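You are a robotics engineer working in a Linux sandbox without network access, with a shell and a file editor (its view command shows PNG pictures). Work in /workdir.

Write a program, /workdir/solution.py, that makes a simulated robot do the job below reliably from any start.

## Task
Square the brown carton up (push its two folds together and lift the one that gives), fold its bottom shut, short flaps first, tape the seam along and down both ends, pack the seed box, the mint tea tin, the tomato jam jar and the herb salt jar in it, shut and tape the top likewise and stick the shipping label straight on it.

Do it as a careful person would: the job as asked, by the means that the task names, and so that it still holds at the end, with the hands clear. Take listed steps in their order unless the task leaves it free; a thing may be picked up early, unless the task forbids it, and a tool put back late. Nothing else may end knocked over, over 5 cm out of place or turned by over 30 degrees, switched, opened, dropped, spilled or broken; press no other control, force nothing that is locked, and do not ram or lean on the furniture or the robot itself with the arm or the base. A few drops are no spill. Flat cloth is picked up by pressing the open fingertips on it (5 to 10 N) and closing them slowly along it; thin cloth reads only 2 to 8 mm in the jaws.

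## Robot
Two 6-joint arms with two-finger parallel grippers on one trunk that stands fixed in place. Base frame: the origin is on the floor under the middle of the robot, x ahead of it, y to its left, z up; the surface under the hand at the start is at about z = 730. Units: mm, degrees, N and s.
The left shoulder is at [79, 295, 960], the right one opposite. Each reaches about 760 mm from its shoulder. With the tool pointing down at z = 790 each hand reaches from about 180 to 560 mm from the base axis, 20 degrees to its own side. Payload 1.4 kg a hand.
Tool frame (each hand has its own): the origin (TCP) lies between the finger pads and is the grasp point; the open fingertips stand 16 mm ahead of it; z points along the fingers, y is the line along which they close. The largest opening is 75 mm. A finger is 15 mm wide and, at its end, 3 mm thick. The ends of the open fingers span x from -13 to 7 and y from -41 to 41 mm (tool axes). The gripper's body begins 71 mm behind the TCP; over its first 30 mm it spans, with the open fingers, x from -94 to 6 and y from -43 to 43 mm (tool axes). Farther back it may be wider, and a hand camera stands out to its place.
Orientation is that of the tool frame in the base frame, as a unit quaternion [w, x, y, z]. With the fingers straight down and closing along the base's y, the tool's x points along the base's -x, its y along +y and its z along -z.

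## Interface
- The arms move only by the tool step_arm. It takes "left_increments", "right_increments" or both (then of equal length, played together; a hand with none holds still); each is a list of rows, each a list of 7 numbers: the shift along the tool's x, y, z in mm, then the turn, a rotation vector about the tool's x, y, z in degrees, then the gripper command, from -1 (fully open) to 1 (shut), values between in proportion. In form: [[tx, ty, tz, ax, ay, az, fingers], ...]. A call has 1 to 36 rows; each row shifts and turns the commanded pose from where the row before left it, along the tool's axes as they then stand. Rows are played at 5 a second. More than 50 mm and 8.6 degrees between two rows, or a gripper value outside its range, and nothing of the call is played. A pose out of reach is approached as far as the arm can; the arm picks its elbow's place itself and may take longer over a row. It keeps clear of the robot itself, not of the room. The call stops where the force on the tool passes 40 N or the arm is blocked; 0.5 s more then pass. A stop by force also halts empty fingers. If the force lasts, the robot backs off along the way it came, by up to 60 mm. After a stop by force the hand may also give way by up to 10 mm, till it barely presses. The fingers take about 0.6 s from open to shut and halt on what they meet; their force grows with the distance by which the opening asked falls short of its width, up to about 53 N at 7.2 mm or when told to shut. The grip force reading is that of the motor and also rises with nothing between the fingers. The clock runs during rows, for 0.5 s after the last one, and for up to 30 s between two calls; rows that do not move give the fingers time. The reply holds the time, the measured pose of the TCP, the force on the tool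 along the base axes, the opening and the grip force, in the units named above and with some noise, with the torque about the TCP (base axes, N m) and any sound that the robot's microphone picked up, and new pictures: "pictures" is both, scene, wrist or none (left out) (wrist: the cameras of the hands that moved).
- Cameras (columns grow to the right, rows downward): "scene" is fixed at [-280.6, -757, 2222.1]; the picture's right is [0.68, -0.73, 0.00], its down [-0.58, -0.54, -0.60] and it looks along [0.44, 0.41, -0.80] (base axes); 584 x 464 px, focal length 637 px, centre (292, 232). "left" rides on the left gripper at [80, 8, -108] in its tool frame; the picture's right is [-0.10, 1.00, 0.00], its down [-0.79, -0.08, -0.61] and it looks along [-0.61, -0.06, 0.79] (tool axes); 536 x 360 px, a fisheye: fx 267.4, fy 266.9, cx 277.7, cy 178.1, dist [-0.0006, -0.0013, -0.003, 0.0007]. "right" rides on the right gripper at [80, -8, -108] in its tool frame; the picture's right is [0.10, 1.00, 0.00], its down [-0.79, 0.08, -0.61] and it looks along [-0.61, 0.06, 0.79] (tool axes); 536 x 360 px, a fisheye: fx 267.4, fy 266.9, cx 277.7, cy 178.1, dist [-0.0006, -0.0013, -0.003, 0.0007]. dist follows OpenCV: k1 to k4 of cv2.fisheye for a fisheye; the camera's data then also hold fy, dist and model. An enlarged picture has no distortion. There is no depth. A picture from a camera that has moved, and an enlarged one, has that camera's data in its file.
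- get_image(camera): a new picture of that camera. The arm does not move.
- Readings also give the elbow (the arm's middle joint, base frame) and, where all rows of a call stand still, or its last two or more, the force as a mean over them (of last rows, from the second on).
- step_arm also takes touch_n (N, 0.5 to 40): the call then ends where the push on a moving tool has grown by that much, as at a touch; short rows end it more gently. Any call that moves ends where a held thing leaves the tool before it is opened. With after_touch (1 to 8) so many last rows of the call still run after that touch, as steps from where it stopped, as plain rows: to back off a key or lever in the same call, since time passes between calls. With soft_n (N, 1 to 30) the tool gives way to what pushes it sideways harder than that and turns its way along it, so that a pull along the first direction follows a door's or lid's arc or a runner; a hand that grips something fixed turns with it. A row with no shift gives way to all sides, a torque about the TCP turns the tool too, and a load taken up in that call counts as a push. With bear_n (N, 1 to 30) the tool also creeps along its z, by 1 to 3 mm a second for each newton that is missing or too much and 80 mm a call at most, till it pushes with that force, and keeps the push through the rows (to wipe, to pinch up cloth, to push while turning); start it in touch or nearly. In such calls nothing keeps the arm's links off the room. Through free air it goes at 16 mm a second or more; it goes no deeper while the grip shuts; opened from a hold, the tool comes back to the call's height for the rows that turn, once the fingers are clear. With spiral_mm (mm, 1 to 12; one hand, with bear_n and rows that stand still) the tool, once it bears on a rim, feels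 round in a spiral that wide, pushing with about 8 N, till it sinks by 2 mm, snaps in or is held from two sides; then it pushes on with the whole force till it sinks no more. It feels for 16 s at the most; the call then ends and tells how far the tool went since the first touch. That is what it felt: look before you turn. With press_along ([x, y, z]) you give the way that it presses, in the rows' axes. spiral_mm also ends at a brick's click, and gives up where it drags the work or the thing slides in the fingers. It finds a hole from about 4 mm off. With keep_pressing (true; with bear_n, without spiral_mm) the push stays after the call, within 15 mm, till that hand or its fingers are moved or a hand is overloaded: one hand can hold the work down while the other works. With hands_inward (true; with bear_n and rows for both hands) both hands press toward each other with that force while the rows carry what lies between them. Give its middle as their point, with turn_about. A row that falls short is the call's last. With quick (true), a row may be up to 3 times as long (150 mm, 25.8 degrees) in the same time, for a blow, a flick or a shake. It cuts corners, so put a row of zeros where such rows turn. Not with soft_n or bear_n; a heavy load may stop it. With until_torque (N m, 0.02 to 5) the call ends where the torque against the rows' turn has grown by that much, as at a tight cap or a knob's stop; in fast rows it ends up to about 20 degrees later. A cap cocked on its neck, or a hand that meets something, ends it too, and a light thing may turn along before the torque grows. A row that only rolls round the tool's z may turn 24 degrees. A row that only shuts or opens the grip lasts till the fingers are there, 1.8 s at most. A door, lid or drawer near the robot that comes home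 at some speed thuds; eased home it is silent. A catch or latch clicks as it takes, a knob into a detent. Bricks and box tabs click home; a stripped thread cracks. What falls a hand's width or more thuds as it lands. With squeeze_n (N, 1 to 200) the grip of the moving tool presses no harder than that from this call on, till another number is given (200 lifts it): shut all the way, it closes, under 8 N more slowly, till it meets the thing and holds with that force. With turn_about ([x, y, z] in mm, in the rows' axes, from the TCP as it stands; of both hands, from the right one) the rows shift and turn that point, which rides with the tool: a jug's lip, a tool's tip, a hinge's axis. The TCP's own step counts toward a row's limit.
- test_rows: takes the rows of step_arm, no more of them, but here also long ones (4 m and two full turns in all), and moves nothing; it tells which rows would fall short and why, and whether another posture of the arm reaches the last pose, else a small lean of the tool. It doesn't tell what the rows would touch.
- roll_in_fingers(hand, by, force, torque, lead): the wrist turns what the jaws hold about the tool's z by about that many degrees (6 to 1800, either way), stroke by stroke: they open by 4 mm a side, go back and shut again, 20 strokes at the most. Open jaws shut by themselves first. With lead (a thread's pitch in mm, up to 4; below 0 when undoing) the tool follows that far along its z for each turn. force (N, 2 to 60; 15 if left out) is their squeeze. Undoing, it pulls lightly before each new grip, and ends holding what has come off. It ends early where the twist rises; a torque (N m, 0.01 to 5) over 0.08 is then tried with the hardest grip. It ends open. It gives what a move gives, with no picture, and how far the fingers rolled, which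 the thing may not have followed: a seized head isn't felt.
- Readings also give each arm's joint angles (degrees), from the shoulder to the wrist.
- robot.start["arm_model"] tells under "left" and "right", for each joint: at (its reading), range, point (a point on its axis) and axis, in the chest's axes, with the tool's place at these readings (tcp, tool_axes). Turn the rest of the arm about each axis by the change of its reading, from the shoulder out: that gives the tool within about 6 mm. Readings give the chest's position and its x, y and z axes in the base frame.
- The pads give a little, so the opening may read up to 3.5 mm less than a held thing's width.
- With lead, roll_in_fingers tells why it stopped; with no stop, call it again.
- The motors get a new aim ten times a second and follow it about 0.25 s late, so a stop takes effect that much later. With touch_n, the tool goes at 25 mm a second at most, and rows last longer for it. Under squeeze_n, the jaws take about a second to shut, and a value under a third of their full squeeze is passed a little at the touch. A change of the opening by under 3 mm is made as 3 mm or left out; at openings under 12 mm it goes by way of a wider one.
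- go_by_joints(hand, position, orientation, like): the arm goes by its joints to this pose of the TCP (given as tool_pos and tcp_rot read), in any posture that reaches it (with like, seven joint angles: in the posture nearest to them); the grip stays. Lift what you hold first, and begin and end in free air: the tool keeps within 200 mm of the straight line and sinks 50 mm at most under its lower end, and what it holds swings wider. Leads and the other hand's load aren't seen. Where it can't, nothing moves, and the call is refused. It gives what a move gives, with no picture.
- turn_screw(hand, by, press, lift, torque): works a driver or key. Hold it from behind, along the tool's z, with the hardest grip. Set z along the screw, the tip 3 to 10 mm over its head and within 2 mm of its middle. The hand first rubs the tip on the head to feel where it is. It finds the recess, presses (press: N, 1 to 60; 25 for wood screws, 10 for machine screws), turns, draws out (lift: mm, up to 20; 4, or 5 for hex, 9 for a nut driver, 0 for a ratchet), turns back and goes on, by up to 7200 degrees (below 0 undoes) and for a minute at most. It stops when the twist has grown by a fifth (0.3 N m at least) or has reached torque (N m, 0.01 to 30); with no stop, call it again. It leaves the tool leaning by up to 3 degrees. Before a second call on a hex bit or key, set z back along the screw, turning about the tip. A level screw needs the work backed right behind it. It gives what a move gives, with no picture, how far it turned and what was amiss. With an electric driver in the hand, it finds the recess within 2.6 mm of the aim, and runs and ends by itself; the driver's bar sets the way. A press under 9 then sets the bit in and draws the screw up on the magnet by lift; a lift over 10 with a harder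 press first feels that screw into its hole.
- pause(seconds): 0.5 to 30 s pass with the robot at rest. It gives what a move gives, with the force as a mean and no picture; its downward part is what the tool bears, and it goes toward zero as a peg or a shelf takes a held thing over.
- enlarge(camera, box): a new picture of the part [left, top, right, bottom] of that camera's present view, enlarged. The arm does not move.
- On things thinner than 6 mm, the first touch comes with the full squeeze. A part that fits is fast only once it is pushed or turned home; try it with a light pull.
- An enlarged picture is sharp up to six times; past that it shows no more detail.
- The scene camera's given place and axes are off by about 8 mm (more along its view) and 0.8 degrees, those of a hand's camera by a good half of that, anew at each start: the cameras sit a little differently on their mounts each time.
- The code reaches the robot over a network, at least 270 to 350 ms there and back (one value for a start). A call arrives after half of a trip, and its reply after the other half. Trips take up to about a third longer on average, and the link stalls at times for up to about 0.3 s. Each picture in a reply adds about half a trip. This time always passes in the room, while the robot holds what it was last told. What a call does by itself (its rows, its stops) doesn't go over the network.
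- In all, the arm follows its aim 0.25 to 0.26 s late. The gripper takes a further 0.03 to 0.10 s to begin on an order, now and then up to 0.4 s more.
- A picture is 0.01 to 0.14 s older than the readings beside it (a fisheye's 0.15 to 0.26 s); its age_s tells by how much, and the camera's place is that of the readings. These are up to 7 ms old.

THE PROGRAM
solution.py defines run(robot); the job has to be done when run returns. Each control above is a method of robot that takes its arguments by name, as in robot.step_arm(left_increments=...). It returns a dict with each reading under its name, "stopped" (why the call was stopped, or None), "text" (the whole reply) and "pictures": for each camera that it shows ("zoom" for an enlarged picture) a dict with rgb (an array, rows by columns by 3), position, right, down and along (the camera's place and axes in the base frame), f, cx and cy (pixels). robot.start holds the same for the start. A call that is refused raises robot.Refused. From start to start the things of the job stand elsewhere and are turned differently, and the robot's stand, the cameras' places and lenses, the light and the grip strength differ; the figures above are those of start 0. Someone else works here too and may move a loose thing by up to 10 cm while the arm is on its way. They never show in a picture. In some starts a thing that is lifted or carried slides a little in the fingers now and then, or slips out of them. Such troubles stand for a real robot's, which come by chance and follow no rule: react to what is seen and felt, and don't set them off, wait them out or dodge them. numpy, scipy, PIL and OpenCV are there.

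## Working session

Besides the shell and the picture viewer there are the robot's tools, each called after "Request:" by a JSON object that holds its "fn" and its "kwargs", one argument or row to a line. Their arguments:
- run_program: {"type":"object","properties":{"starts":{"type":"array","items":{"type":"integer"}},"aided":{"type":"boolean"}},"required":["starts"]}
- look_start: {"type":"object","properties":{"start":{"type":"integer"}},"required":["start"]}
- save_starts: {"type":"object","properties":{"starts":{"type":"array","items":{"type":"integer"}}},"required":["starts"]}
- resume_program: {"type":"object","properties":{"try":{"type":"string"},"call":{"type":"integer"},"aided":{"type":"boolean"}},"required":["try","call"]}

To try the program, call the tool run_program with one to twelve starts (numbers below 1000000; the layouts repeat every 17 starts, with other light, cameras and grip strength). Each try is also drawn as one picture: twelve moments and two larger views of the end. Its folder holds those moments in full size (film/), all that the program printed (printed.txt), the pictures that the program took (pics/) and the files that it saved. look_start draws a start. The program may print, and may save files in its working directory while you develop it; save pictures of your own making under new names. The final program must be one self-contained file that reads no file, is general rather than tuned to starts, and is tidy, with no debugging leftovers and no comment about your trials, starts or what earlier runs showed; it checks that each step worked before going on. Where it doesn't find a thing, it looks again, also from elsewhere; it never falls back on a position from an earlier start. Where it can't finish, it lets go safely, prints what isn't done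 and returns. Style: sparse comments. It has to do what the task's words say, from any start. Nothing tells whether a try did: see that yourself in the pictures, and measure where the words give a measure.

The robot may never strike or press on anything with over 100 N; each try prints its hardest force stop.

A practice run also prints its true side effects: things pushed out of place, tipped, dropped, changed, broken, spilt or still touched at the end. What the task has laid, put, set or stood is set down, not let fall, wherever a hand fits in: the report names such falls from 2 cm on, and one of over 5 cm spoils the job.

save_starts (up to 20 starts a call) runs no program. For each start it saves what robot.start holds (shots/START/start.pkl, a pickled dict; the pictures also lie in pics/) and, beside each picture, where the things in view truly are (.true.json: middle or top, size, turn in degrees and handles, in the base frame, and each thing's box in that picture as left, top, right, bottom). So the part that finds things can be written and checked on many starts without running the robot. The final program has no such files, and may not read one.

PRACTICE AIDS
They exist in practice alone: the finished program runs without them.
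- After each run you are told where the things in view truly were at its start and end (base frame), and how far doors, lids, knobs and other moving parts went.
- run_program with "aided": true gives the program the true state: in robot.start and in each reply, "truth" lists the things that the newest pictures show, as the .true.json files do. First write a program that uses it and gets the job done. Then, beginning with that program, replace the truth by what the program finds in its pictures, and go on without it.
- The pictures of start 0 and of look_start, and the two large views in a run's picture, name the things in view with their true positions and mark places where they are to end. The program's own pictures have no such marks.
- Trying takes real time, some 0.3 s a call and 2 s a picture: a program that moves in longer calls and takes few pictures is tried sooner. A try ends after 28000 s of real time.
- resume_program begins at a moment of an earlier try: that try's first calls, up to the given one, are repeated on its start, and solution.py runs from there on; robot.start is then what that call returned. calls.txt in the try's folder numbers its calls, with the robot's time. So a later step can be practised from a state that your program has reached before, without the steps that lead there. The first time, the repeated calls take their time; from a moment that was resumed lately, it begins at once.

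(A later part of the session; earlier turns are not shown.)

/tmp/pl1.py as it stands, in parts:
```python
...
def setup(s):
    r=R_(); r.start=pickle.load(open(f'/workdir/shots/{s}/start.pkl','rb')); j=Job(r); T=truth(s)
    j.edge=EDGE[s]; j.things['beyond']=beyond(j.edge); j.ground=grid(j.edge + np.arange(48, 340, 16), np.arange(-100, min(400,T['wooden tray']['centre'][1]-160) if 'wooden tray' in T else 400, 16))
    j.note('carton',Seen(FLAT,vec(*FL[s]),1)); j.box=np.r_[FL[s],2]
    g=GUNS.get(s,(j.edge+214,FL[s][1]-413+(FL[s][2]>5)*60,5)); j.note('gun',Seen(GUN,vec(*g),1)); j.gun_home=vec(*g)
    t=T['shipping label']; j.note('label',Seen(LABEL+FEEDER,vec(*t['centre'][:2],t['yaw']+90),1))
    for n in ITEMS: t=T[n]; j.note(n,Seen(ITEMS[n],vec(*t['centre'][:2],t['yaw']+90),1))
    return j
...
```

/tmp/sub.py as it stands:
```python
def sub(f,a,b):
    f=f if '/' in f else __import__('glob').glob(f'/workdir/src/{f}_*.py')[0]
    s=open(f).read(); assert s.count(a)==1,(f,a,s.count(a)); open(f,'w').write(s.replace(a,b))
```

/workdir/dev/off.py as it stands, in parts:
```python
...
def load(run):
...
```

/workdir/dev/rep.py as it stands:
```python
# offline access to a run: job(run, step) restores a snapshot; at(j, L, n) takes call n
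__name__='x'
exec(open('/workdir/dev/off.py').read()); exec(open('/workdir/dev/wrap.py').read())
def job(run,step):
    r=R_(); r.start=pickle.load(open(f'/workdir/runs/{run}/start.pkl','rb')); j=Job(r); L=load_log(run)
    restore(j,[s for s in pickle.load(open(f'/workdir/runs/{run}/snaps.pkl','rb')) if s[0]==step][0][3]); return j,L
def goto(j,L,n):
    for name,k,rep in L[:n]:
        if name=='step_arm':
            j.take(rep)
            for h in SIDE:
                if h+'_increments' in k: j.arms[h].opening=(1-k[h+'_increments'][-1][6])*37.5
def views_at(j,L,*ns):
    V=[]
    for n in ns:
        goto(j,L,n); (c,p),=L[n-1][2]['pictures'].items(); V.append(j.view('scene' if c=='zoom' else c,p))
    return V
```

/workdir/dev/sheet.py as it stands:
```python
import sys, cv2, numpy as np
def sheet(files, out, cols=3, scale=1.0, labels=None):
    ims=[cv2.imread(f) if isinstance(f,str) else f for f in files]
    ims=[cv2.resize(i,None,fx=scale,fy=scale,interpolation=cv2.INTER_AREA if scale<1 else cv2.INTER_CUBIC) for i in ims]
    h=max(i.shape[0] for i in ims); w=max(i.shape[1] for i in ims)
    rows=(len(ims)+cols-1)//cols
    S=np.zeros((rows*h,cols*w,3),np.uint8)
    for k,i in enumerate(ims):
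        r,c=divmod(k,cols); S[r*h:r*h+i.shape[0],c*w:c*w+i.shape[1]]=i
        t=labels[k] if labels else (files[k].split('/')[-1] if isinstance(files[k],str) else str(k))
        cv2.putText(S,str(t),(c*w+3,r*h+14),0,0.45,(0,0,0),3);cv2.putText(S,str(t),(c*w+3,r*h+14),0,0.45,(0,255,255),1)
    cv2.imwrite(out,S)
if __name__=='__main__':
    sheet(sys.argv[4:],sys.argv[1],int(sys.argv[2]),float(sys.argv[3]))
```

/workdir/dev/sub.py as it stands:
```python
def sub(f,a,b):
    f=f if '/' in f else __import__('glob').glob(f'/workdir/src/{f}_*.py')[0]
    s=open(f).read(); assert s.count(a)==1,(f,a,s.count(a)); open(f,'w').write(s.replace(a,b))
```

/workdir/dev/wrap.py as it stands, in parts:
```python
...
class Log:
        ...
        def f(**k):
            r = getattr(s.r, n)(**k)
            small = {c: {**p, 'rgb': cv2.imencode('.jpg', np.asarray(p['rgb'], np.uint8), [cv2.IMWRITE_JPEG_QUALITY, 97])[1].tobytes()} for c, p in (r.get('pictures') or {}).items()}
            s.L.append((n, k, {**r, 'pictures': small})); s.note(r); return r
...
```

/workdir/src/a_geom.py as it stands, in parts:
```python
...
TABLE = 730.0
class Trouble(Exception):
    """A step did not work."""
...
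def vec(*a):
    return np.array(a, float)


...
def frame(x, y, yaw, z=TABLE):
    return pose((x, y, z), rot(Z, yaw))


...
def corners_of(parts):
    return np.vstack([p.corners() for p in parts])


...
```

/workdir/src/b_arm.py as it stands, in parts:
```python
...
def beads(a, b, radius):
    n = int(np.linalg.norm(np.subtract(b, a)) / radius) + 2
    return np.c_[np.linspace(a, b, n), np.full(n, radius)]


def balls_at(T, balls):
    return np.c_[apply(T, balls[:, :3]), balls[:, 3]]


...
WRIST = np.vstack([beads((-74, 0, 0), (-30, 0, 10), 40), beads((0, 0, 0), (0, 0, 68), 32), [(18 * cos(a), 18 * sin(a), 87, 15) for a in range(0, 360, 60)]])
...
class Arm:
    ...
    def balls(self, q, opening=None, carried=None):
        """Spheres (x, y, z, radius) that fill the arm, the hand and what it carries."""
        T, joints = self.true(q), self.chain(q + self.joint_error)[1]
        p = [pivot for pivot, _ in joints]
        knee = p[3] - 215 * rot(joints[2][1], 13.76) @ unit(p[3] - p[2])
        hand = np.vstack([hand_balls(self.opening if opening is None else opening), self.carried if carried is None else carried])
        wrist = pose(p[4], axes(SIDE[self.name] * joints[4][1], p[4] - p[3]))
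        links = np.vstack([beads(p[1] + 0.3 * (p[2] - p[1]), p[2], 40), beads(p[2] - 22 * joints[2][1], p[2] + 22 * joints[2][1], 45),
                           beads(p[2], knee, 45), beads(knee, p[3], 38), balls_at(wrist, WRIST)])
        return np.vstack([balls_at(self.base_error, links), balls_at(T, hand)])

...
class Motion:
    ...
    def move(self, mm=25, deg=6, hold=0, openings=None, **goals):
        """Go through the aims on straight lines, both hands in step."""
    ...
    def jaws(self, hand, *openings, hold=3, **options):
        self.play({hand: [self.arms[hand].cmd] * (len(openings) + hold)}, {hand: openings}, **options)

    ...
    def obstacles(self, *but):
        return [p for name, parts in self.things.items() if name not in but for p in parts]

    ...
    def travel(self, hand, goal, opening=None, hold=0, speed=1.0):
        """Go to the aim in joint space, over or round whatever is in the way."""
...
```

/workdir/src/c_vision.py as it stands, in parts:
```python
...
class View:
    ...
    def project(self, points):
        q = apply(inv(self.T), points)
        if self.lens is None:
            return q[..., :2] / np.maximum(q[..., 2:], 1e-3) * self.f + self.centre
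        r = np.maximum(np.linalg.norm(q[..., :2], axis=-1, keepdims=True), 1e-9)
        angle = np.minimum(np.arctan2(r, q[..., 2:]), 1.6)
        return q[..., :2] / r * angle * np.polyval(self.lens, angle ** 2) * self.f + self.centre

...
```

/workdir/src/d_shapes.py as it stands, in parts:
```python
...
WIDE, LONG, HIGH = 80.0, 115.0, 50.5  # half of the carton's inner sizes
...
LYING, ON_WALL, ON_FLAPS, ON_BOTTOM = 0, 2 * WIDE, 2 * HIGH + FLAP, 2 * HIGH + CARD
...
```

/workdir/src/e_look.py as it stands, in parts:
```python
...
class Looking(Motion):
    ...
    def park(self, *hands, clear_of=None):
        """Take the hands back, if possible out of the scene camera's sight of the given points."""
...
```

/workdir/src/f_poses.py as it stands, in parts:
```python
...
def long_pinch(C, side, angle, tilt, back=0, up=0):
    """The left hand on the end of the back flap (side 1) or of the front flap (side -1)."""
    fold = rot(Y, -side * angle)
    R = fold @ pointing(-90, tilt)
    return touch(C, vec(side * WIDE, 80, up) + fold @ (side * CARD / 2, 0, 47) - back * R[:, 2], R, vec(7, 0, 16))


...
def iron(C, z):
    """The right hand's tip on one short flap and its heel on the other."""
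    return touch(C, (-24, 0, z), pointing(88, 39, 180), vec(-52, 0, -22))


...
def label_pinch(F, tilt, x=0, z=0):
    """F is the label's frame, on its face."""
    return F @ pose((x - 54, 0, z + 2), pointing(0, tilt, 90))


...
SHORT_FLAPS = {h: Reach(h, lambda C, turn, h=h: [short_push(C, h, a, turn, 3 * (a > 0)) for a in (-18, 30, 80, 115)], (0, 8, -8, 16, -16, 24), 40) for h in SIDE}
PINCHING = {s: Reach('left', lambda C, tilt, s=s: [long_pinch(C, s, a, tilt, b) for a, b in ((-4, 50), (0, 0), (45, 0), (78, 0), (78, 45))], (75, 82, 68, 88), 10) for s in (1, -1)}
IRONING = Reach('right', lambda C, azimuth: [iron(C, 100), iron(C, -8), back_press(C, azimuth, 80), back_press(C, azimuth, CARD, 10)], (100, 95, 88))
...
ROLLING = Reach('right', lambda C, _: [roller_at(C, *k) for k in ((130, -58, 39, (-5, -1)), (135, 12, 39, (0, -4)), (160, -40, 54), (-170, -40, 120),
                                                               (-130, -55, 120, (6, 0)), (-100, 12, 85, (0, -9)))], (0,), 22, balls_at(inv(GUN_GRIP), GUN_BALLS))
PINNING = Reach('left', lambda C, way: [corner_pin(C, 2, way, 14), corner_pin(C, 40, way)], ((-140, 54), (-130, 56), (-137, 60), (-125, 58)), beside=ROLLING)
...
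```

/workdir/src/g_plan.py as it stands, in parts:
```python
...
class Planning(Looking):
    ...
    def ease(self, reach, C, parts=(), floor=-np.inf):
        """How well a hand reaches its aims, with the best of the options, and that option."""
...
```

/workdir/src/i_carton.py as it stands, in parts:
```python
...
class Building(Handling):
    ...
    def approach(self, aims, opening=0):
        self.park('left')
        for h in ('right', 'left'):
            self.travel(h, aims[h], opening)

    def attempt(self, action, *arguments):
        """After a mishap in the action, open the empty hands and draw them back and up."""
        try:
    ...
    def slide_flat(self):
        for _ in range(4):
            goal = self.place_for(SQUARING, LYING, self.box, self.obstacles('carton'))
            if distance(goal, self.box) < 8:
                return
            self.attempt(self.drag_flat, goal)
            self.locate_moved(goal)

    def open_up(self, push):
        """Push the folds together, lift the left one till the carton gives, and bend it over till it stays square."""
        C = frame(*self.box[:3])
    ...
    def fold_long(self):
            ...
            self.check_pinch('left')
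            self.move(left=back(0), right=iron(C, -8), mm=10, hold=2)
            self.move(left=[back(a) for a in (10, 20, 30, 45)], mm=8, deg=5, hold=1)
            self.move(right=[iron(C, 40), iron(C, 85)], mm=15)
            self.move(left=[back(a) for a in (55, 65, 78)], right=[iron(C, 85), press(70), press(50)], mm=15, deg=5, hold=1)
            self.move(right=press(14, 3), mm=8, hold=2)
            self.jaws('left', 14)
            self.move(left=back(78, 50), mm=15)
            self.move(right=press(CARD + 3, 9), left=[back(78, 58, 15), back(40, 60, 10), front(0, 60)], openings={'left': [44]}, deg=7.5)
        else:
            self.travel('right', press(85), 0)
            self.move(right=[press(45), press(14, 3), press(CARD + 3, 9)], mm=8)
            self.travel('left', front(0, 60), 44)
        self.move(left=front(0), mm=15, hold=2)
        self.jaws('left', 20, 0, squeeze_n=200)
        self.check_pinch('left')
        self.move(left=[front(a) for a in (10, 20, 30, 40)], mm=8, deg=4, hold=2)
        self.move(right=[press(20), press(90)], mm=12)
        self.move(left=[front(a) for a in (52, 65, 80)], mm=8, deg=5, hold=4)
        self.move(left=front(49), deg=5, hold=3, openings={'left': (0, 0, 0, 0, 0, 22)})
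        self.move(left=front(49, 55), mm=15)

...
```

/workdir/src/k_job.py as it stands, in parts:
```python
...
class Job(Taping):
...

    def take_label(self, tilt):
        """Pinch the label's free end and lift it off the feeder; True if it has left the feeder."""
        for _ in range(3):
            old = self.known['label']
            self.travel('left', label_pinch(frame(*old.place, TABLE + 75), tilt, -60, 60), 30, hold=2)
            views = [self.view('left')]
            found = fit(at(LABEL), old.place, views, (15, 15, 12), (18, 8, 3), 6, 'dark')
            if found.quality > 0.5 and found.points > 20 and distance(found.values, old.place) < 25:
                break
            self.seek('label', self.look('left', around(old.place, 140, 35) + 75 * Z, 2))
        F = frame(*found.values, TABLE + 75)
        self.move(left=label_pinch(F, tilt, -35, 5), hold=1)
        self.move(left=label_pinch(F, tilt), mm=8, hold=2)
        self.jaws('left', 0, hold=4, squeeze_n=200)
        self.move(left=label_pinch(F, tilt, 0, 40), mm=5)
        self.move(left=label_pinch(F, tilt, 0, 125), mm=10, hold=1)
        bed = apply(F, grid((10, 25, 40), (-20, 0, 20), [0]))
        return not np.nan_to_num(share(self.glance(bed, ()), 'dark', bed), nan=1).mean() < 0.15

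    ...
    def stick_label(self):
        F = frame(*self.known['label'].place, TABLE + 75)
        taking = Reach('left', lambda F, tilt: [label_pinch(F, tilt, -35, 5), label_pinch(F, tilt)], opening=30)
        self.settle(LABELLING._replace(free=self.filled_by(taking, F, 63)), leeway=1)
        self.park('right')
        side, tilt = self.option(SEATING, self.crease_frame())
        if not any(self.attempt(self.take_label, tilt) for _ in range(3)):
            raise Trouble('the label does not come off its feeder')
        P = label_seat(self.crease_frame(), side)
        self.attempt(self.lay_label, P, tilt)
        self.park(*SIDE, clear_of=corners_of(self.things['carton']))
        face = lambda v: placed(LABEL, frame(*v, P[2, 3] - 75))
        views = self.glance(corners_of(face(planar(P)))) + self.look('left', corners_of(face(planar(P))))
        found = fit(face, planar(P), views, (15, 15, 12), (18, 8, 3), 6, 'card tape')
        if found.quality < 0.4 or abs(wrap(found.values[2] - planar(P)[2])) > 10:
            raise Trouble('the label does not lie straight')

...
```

```bash
cd /workdir; cp -r src /tmp/src067; cat > /tmp/e1.py <<'E'
exec(open('/tmp/sub.py').read())
# long flaps
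sub('f',"vec(side * WIDE, 80, up)","vec(side * WIDE, 82.5 - 2.5 * side, up)")
sub('f',"""(78, 0), (78, 45))], (75, 82, 68, 88), 10) for s in (1, -1)}""","""(78, 0), (78, 45))], tilts, 10)
            for s, tilts in ((1, (75, 82, 68, 88)), (-1, (88, 82, 94)))}""")
sub('i',"""        self.park('left')
        if self.box[6] < 25:
            self.travel('right', iron(C, 110), 0)
            self.travel('left', back(-4, 55), 44)
            self.move(left=back(-4), right=iron(C, 55), mm=15, hold=1)
""","""        front_rest, back_rest = np.clip(self.box[[4, 6]], (0, -4), 33)
        self.park('left')
        if back_rest < 25:
            self.travel('right', iron(C, 110), 0)
            self.travel('left', back(back_rest, 55), 44)
            self.move(left=back(back_rest), right=iron(C, 55), mm=15, hold=1)
""")
sub('i',"back(40, 60, 10), front(0, 60)]","back(40, 60, 10), front(front_rest, 60)]")
sub('i',"self.travel('left', front(0, 60), 44)\n        self.move(left=front(0), mm=15, hold=2)","self.travel('left', front(front_rest, 60), 44)\n        self.move(left=front(front_rest), mm=15, hold=2)")
sub('i',"self.move(left=[front(a) for a in (10, 20, 30, 40)], mm=8, deg=4, hold=2)","self.move(left=[front(a) for a in (10, 20, 30, 40) if a > front_rest], mm=8, deg=4, hold=2)")
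# forearm bracket
sub('b',"""        links = np.vstack([beads(p[1] + 0.3 * (p[2] - p[1]), p[2], 40), beads(p[2] - 22 * joints[2][1], p[2] + 22 * joints[2][1], 45),
                           beads(p[2], knee, 45), beads(knee, p[3], 38), balls_at(wrist, WRIST)])""",
"""        links = np.vstack([beads(p[1] + 0.3 * (p[2] - p[1]), p[2], 40), *(beads(p[2] + s * joints[2][1], knee + s * joints[2][1], 45) for s in (-22, 22)),
                           beads(knee, p[3], 38), balls_at(wrist, WRIST)])""")
# label
sub('k','''    def take_label(self, tilt):
        """Pinch the label's free end and lift it off the feeder; True if it has left the feeder."""''','''    def take_label(self, tilt, shy):
        """Pinch the label's free end, staying short by shy mm, and lift it; True if it has left the feeder."""''')
sub('k',"""        self.move(left=label_pinch(F, tilt, -35, 5), hold=1)
        self.move(left=label_pinch(F, tilt), mm=8, hold=2)
        self.jaws('left', 0, hold=4, squeeze_n=200)
        self.move(left=label_pinch(F, tilt, 0, 40), mm=5)
""","""        self.move(left=label_pinch(F, tilt, -35, 10), hold=1)
        self.move(left=label_pinch(F, tilt, -shy, 5 + 0.8 * shy), mm=8, hold=2)
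        self.jaws('left', 20, 12, 0, squeeze_n=200)
        self.move(left=label_pinch(F, tilt, -shy, 40), mm=5)
""")
sub('k',"""        if not any(self.attempt(self.take_label, tilt) for _ in range(3)):
            raise Trouble('the label does not come off its feeder')
""","""        shy = 2
        for _ in range(4):
            taken = self.attempt(self.take_label, tilt, shy)
            if taken:
                break
            shy += 4 if taken is None else -3
        else:
            raise Trouble('the label does not come off its feeder')
""")
E
python3 /tmp/e1.py; cat dev/off.py | head -30; for s in 17 18 20 21 22 24 27 31 33; do grep -h "^BOX" runs/067_start$s/dbg.txt | sed 's/ true//' | tr '\n' ' ' | sed 's/BOX //g'; echo; done | cut -c1-900
```

```text
import glob
exec(''.join(open(f).read() for f in sorted(glob.glob('/workdir/src/*.py'))))
import pickle,sys,time; sys.path.insert(0,'/workdir/dev')
from sheet import sheet
np.set_printoptions(precision=1,suppress=True,linewidth=170)
class R_: pass
def load(run):
    r=R_(); r.start,L=pickle.load(open(f'/workdir/runs/{run}/log.pkl','rb')); j=Looking(r); V=[]; T={t['name']:t for t in r.start.get('truth',[])}
    for n,k,rep in L:
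        T.update({t['name']:t for t in rep.get('truth',[])})
        if n=='step_arm':
            j.take(rep)
            for h in SIDE:
                if h+'_increments' in k: j.arms[h].opening=(1-k[h+'_increments'][-1][6])*37.5
        elif n=='get_image':
            V.append(j.view(k['camera'],rep['pictures'][k['camera']])); V[-1].truth={t['name']:t for t in rep.get('truth',[])}
    return j,V,T
def draw(v,shapes,around='plain',scale=1):
    im=np.ascontiguousarray(v.image[...,::-1]); im=cv2.resize(im,None,fx=scale,fy=scale,interpolation=cv2.INTER_CUBIC)
    for parts in shapes:
        i,l,o=contour(parts,v,5)
        for p in v.project(points_on(parts,i,l)): cv2.circle(im,((p+.5)*scale).astype(int).tolist(),0,(0,0,255),1)
        for p in Edges(parts,v,5,10,around).pixels: cv2.circle(im,((p+.5)*scale).astype(int).tolist(),1,(0,255,0),-1)
    return im
def cal(s):
    j,V,T=load(f'060_start{s}'); e,g=pickle.load(open(f'/tmp/cal{s}.pkl','rb'))
    for h,a in j.arms.items(): a.set_errors(e[h])
    for v in V: v.follow()
    c=T['brown carton']; G=frame(*g)@inv(frame(*c['centre'][:2],c['yaw']+90))
    return j,V,T,g,G
(477,-72,12,93)  (423,-137,0,88,0,1,-3,-1)  (422,-141,2,87,-2,58,-4,58)  (423,-136,-1,91,39,87,50,87)  (410,-137,38,91,40,88,51,87)  (420,-134,40,91,86,90,90,90)  (426,-137,15,91,93,91,95,90)  (423,-135,15,90,95,90,92,90)  (478,-116,16,90,3,10,2,1)  (478,-119,15,91,-2,9,-1,-1)  (455,-153,8,90,-2,10,-0,-1)  (455,-153,8,90,-2,9,-0,-1)  (455,-153,8,90,-2,10,-0,-1)  (455,-153,8,90,-2,10,-0,-1)  (455,-153,8,90,-2,9,-0,-1)  (455,-153,8,90,-2,10,-0,-1)  (454,-151,8,90,-1,9,0,2)  (499,-151,-1,90,-2,9,-1,2)  (498,-154,-1,92,-0,58,-1,56)  (492,-147,-2,89,39,87,50,87)  (471,-137,39,91,39,87,51,87)  (475,-136,40,90,90,90,102,90)  
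(455,-195,5,2)  (456,-222,5,92)  (435,-121,-0,88,2,1,-5,-2)  (436,-121,2,88,-2,58,-5,58)  (435,-111,-3,88,39,87,53,87)  (427,-133,37,89,48,87,55,87)  (450,-131,47,88,88,90,89,90)  (440,-133,16,89,92,90,96,90)  (438,-133,16,93,1,3,2,1)  (437,-134,15,93,-1,2,-0,-0)  (437,-134,15,93,-1,2,-1,-0)  (436,-134,15,93,-0,2,-1,-0)  (440,-149,15,93,0,2,-1,-1)  (441,-149,15,93,-1,2,-1,-2)  (441,-148,15,92,1,1,-0,1)  (424,-178,-9,93,-1,3,-1,1)  (426,-175,-10,90,-1,58,0,56)  (423,-172,-11,89,38,87,54,87)  (428,-136,34,90,38,88,54,87)  (445,-143,41,90,86,90,98,90)  (442,-176,29,90,94,91,108,90)  
(416,-59,-20,2)  (406,-85,-19,93)  (427,-110,0,89,1,-0,-2,0)  (429,-114,1,90,0,58,-2,57)  (427,-101,-4,91,39,87,49,87)  (397,-116,37,91,40,87,50,87)  (403,-115,38,91,90,90,99,90)  (410,-117,16,91,91,90,99,90)  (406,-114,14,90,95,91,97,90)  (349,-128,17,91,4,4,1,1)  (349,-134,8,91,1,3,1,1)  (348,-134,6,91,-1,2,-1,0)  (363,-151,9,91,-1,2,-1,-0)  (363,-151,9,91,-1,3,-1,-0)  (363,-151,9,91,-0,2,-1,-0)  (363,-151,9,91,-0,2,-1,-0)  (363,-151,9,91,-0,2,-1,-0)  (362,-151,10,91,-1,2,-1,-0)  (362,-150,10,91,-0,3,-0,2)  (406,-194,-10,91,-1,2,-1,2)  (404,-196,-10,91,-1,58,-1,58)  (403,-188,-10,91,38,88,48,87)  (427,-106,38,91,38,88,48,87)  (427,-105,37,91,90,90,102,90)  
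(429,-167,-10,2)  (426,-194,-10,92)  (423,-139,2,86,-2,2,-5,5)  (428,-141,2,93,1,0,-3,1)  (428,-144,1,91,1,58,-3,58)  (427,-132,-3,89,40,87,51,87)  (411,-130,37,91,41,87,51,87)  (421,-127,39,91,92,91,100,90)  (422,-118,16,91,95,91,100,90)  (418,-114,16,90,3,2,3,3)  (416,-116,15,91,-1,1,-0,0)  (416,-116,15,91,-1,1,-1,0)  (416,-116,15,91,-1,1,-0,0)  (415,-117,15,91,-0,1,-0,0)  (415,-117,15,91,-0,1,-0,0)  (416,-115,15,90,-0,1,0,1)  (421,-178,-9,90,2,3,-2,1)  (421,-178,-10,90,1,58,-1,58)  (420,-173,-8,92,38,88,49,87)  (438,-120,37,92,38,88,48,87)  (443,-120,37,92,90,90,91,90)  (441,-133,31,92,90,90,90,90)  
(509,-99,-2,92)  (430,-109,0,88,3,-0,-4,-1)  (431,-110,2,88,2,58,-4,58)  (426,-95,-3,91,40,87,52,87)  (485,-163,37,91,42,87,52,87)  (495,-162,40,91,87,90,97,90)  (499,-163,17,92,87,90,104,90)  (495,-162,19,91,2,1,3,1)  (493,-165,18,92,-1,2,1,1)  (484,-179,8,91,-1,2,1,1)  (484,-179,8,91,-1,2,1,1)  (483,-180,8,92,-1,2,1,1)  (483,-180,8,92,-1,1,1,1)  (483,-180,8,92,-1,1,1,1)  (484,-179,8,91,-1,1,2,2)  (485,-163,-1,92,-1,2,1,2)  (485,-162,-1,91,-1,58,1,55)  (480,-162,-1,89,39,87,54,87)  (499,-87,42,89,40,87,54,87)  (504,-88,43,89,90,90,100,90)  
(429,-197,8,2)  (433,-216,9,93)  (427,-153,1,89,0,-2,-4,1)  (427,-154,3,89,0,58,-5,58)  (427,-144,-0,90,41,87,51,87)  (427,-152,38,90,40,87,51,88)  (439,-147,41,89,87,90,89,90)  (438,-146,42,90,3,1,0,2)  (438,-146,42,91,1,1,-1,2)  (440,-148,8,90,1,2,-0,2)  (440,-149,8,90,1,3,-0,2)  (440,-149,8,90,1,2,-0,3)  (440,-148,8,90,1,2,-0,3)  (440,-149,8,90,2,2,-0,3)  (440,-148,7,90,1,2,0,1)  (470,-177,0,90,1,3,0,2)  (470,-179,-0,90,-1,58,0,55)  (469,-178,1,88,42,87,52,87)  (457,-105,38,90,39,87,52,88)  (464,-106,39,87,87,90,91,90)  (414,-223,10,88,87,90,90,90)  
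(392,-224,-9,2)  (394,-244,-10,93)  (447,-254,-22,78)  (376,-196,-6,77,3,-0,-6,1)  (378,-195,-7,95,-2,2,-4,-0)  (376,-198,-8,91,0,58,-5,60)  (380,-188,-10,91,41,88,51,87)  (352,-209,27,90,43,88,50,87)  (359,-207,28,91,89,90,91,90)  (397,-210,17,91,86,90,91,90)  (398,-208,18,90,4,2,0,-0)  (400,-207,17,91,0,1,-1,0)  (400,-207,17,91,0,1,-1,0)  (400,-207,17,91,0,1,-1,0)  (400,-207,17,91,0,1,-1,0)  (400,-207,17,91,0,1,-1,0)  (400,-206,17,90,-0,2,-1,1)  (410,-205,-10,90,-0,1,-2,1)  (410,-206,-10,89,-2,58,-2,58)  (416,-209,-9,89,40,87,52,87)  (428,-169,33,89,40,87,51,87)  (430,-169,34,88,87,90,91,90)  (441,-195,31,89,86,90,91,90)  
(442,-196,-1,4)  (443,-221,-4,93)  (418,-138,0,85,1,-0,-4,-1)  (414,-141,-0,94,-0,-0,-5,-0)  (412,-143,-0,91,5,58,-5,55)  (417,-131,-5,89,39,87,48,87)  (411,-134,38,91,41,87,48,87)  (429,-130,42,91,88,89,91,90)  (429,-129,41,90,85,90,87,90)  (456,-148,17,91,87,90,88,90)  (456,-145,16,90,2,1,-0,0)  (457,-146,13,91,-1,-0,-1,0)  (440,-212,9,91,-1,-1,-1,-0)  (440,-212,9,91,-1,-1,-1,-1)  (440,-211,9,91,-1,-1,-1,-1)  (440,-211,9,91,-1,-0,-1,-2)  (440,-211,9,91,-1,-0,-1,-2)  (441,-210,9,91,-1,1,-1,1)  (440,-195,-9,92,-1,-0,-1,-1)  (438,-194,-8,89,-0,59,-1,59)  (443,-193,-8,90,37,88,50,87)  (454,-127,37,89,39,88,51,86)  (455,-125,37,88,87,90,89,90)  (486,-164,30,89,87,90,86,90)  
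(429,-169,-8,2)  (423,-208,-11,93)  (416,-155,1,87,-1,0,-3,-0)  (417,-158,1,91,-3,-1,-3,4)  (417,-163,1,90,-0,58,-4,60)  (428,-149,-9,90,30,87,50,87)  (423,-154,1,90,30,87,49,87)  (432,-166,0,91,29,87,50,87)  (443,-177,0,93,30,87,50,87)  (457,-186,-3,92,29,87,51,87)  (450,-207,3,93,30,87,51,87)  (425,-167,1,92,29,87,50,87)  (431,-172,1,92,29,87,51,87)  (436,-175,2,92,29,87,51,87)  (443,-177,1,91,28,87,51,87)  
```

```bash
cd /workdir; cat > /tmp/p2.py <<'E'
__name__='x'
exec(open('/workdir/dev/pl1.py').read())
ways=[(a,t) for a in (-160,-150,-140,-130,-120,-110,-100) for t in (40,46,52,58,64)]
j=setup(2); j.things={'beyond':j.things['beyond']}
parts=j.obstacles()
for top in (ON_FLAPS,ON_BOTTOM):
  print('top',top)
  for x in (410,440,470,485,500):
    for y in (-180,-150,-120,-90,-60):
      row=[]
      for yaw in (26,31,36,41,46):
        C=frame(x,y,yaw,TABLE+top)
        r=j.ease(ROLLING,C,parts)[0]
        if r<0: row.append('      --         '); continue
        e0=j.ease(PINNING,C,parts)[0]; e,w=j.ease(PINNING._replace(options=ways),C,parts)
        row.append('r%.0f p%3.0f>%2.0f(%d,%d)'%(r,e0,e,*w))
      print(x,y,*row)
E
time python3 /tmp/p2.py
```

```text
top 181.0
410 -180 r8 p -6>-0(-120,64) r8 p  3> 5(-130,64) r8 p  8> 8(-140,52) r8 p  8> 8(-150,52) r8 p  8> 8(-160,64)
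410 -150 r8 p -9>-1(-120,64) r8 p  3> 1(-130,64) r8 p  8> 8(-130,58) r8 p  8> 8(-150,46) r8 p  8> 8(-160,52)
410 -120 r8 p-10>-3(-120,64) r8 p  2>-0(-120,64) r8 p  7> 8(-130,64) r8 p  8> 8(-150,58) r8 p  8> 8(-160,52)
410 -90 r8 p-12>-3(-120,64) r8 p -2>-0(-120,64) r8 p  3> 3(-130,64) r8 p  8> 8(-140,64) r8 p  8> 8(-160,52)
410 -60 r8 p-11>-3(-120,64) r8 p -4>-0(-120,64) r8 p  3>-0(-120,64) r8 p  8> 8(-130,58) r8 p  8> 8(-150,46)
440 -180 r8 p-12>-4(-120,64) r8 p  2>-0(-120,64) r8 p  8> 8(-140,64) r8 p  8> 8(-140,46) r8 p  8> 8(-150,52)
440 -150 r8 p-17>-6(-120,64) r8 p -2>-0(-120,64) r8 p  6> 8(-130,64) r8 p  8> 8(-150,64) r8 p  8> 8(-150,46)
440 -120 r8 p-19>-8(-120,58) r8 p -5>-0(-120,64) r8 p  3> 3(-130,64) r8 p  8> 8(-150,64) r8 p  8> 8(-150,40)
440 -90 r8 p-18>-7(-120,52) r8 p -8>-1(-120,64) r8 p  3>-0(-120,64) r8 p  8> 8(-130,58) r8 p  8> 8(-150,52)
440 -60 r8 p-17>-9(-120,64) r8 p-11>-1(-120,64) r8 p -0>-0(-120,64) r8 p  4> 5(-130,64) r8 p  8> 8(-140,58)
470 -180 r8 p-14>-10(-130,64) r8 p -5> 0(-120,64) r8 p  5> 8(-130,64) r8 p  8> 8(-140,58) r8 p  8> 8(-140,52)
470 -150 r8 p-21>-12(-110,64) r8 p -9>-1(-120,64) r8 p  4> 2(-130,64) r8 p  8> 8(-140,58) r8 p  8> 8(-150,64)
470 -120 r8 p-25>-12(-110,64) r8 p-14>-4(-120,64) r8 p  1> 0(-120,64) r8 p  8> 8(-130,58) r8 p  8> 8(-150,58)
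470 -90 r8 p-23>-13(-110,64) r8 p-16>-6(-120,58) r8 p -2>-0(-120,64) r8 p  4> 6(-130,64) r8 p  8> 8(-150,64)
470 -60 r8 p-23>-13(-110,64) r8 p-16>-6(-120,52) r8 p -6>-0(-120,64) r8 p  4> 0(-120,64) r8 p  8> 8(-130,58)
485 -180 r8 p-11>-10(-120,52) r8 p -9>-1(-120,64) r8 p  4> 5(-130,64) r8 p  8> 8(-140,64) r8 p  8> 8(-140,52)
485 -150 r8 p-17>-12(-110,64) r8 p-13>-4(-120,64) r8 p  3> 0(-120,64) r8 p  8> 8(-140,64) r8 p  8> 8(-140,52)
485 -120 r8 p-22>-13(-110,64) r8 p-17>-6(-120,64) r8 p -2> 0(-120,64) r8 p  6> 8(-130,64) r8 p  8> 8(-140,52)
485 -90 r8 p-24>-13(-110,64) r8 p-22>-9(-120,64) r8 p -6>-0(-120,64) r8 p  4> 3(-130,64) r8 p  8> 8(-130,58)
485 -60 r8 p-26>-13(-110,64) r8 p-22>-10(-120,52) r8 p -9>-2(-120,64) r8 p  3> 0(-120,64) r8 p  8> 8(-130,58)
500 -180 r8 p-18>-8(-120,58) r8 p -7>-3(-120,64) r8 p  3> 3(-130,64) r8 p  8> 8(-130,58) r5 p  8> 8(-140,58)
500 -150 r8 p-15>-13(-110,64) r8 p-14>-7(-120,64) r8 p -0> 0(-120,64) r8 p  8> 8(-130,58) r8 p  8> 8(-140,58)
500 -120 r8 p-17>-13(-110,64) r8 p-22>-10(-120,64) r8 p -5> 0(-120,64) r8 p  4> 5(-130,64) r8 p  8> 8(-140,52)
500 -90 r8 p-19>-14(-110,64) r8 p-22>-11(-120,64) r8 p-10>-1(-120,64) r8 p  4> 0(-120,64) r8 p  8> 8(-130,58)
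500 -60 r8 p-22>-13(-110,64) r8 p-24>-13(-110,64) r8 p-14>-4(-120,58) r8 p -0> 0(-120,64) r8 p  6> 8(-130,64)
top 104.5
410 -180 r8 p  3>-0(-120,64) r4 p  8> 8(-130,58)       --                --                --         
410 -150 r8 p  3>-0(-120,64) r5 p  8> 8(-130,58) r2 p  8> 8(-150,58)       --                --         
410 -120 r8 p  3> 0(-130,46) r5 p  8> 8(-130,58) r2 p  8> 8(-150,64)       --                --         
410 -90 r8 p  3>-0(-130,40) r5 p  6> 7(-130,52) r2 p  8> 8(-130,58)       --                --         
410 -60 r8 p  3>-0(-120,64) r6 p  3> 2(-130,46) r2 p  8> 8(-130,58)       --                --         
440 -180 r8 p -1> 0(-120,64) r5 p  5> 7(-130,64) r0 p  8> 8(-140,58)       --                --         
440 -150 r8 p -2> 0(-120,64) r8 p  3> 4(-130,64) r5 p  8> 8(-130,58) r0 p  8> 8(-150,46)       --         
440 -120 r8 p -2>-0(-120,64) r8 p  3> 2(-130,58) r8 p  8> 8(-130,58) r5 p  8> 8(-150,52)       --         
440 -90 r8 p -1>-0(-120,64) r8 p  3> 3(-130,52) r8 p  8> 8(-130,58) r8 p  8> 8(-150,52) r5 p  8> 8(-160,40)
440 -60 r8 p -2>-0(-120,64) r8 p  3> 1(-130,40) r8 p  7> 7(-130,58) r8 p  8> 8(-140,64) r5 p  8> 8(-160,52)
470 -180 r8 p-13>-1(-120,64) r6 p  4> 0(-120,64) r1 p  8> 8(-130,58)       --                --         
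470 -150 r8 p-14>-2(-120,64) r8 p  3> 0(-120,64) r6 p  8> 8(-130,58) r1 p  8> 8(-140,46)       --         
470 -120 r8 p-13>-1(-120,64) r8 p  1> 0(-120,64) r8 p  7> 8(-130,64) r5 p  8> 8(-140,52) r1 p  8> 8(-150,40)
470 -90 r8 p-13>-1(-120,64) r8 p  0> 0(-120,64) r8 p  5> 5(-130,58) r8 p  8> 8(-130,58) r5 p  8> 8(-150,40)
470 -60 r8 p-13>-3(-120,64) r8 p  1> 0(-120,64) r8 p  5> 5(-130,52) r8 p  8> 8(-130,58) r8 p  8> 8(-150,46)
485 -180 r8 p-19>-5(-120,64) r7 p -0> 0(-120,64) r2 p  8> 8(-130,58)       --                --         
485 -150 r8 p-21>-6(-120,64) r8 p -2> 0(-120,64) r6 p  5> 8(-130,64) r2 p  8> 8(-140,58)       --         
485 -120 r8 p-22>-6(-120,58) r8 p -3> 0(-120,64) r8 p  4> 3(-130,64) r6 p  8> 8(-130,58) r1 p  8> 8(-150,58)
485 -90 r8 p-17>-4(-120,58) r8 p -5> 0(-120,64) r8 p  4> 0(-120,64) r8 p  8> 8(-130,58) r6 p  8> 8(-150,58)
485 -60 r8 p-18>-9(-120,64) r8 p -5> 0(-120,64) r8 p  4> 0(-120,64) r8 p  8> 8(-130,58) r8 p  8> 8(-150,64)
500 -180 r8 p-16>-11(-120,64) r8 p -5> 0(-120,64) r3 p  4> 7(-130,64)       --                --         
500 -150 r8 p-24>-10(-120,64) r8 p -8> 0(-120,64) r7 p  4> 4(-130,64) r3 p  8> 8(-140,64)       --         
500 -120 r8 p-27>-12(-120,64) r8 p -9> 0(-120,64) r8 p  4> 0(-120,64) r7 p  8> 8(-130,58) r2 p  8> 8(-140,40)
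500 -90 r8 p-24>-10(-120,58) r8 p-10> 0(-120,64) r8 p  4> 0(-120,64) r8 p  8> 8(-130,58) r6 p  8> 8(-140,46)
500 -60 r8 p-23>-12(-110,64) r8 p-11> 0(-120,64) r8 p  3> 0(-120,64) r8 p  8> 8(-130,58) r8 p  8> 8(-140,52)
real	0m30.615s
user	0m27.601s
sys	0m0.268s
```

```bash
cd /workdir; cat > /tmp/a5.py <<'E'
exec(open('/workdir/dev/rep.py').read())
ims=[]
for s in (17,18,19,20,21,22,24,27):
    run=f'067_start{s}'; j,L=job(run,7)
    call=[x for x in pickle.load(open(f'/workdir/runs/{run}/snaps.pkl','rb')) if x[0]==7][0][1]
    n=max(i+1 for i,c in enumerate(L[:call+4]) if c[0]=='get_image' and c[1]['camera']=='right')
    v,=views_at(j,L,n)
    P=v.project(corners_of(j.things['carton'])); lo=P.min(0).astype(int).clip(0); hi=P.max(0).astype(int)
    c=lambda im: cv2.resize(im[lo[1]:hi[1],lo[0]:hi[0]],(240,200))
    m=np.zeros_like(v.rgb)
    for k,col in (('gold',(120,120,0)),('yellow',(255,255,0)),('red',(255,0,0)),('green',(0,255,0)),('blue',(0,0,255))): m[v.maps[k]>0]=col
    ims.append(np.hstack([c(v.rgb),c(m)]))
cv2.imwrite('/tmp/v.png',np.vstack([np.hstack(ims[i:i+2]) for i in range(0,8,2)])[...,::-1])
E
python3 /tmp/a5.py
```

```text
(no output)
```

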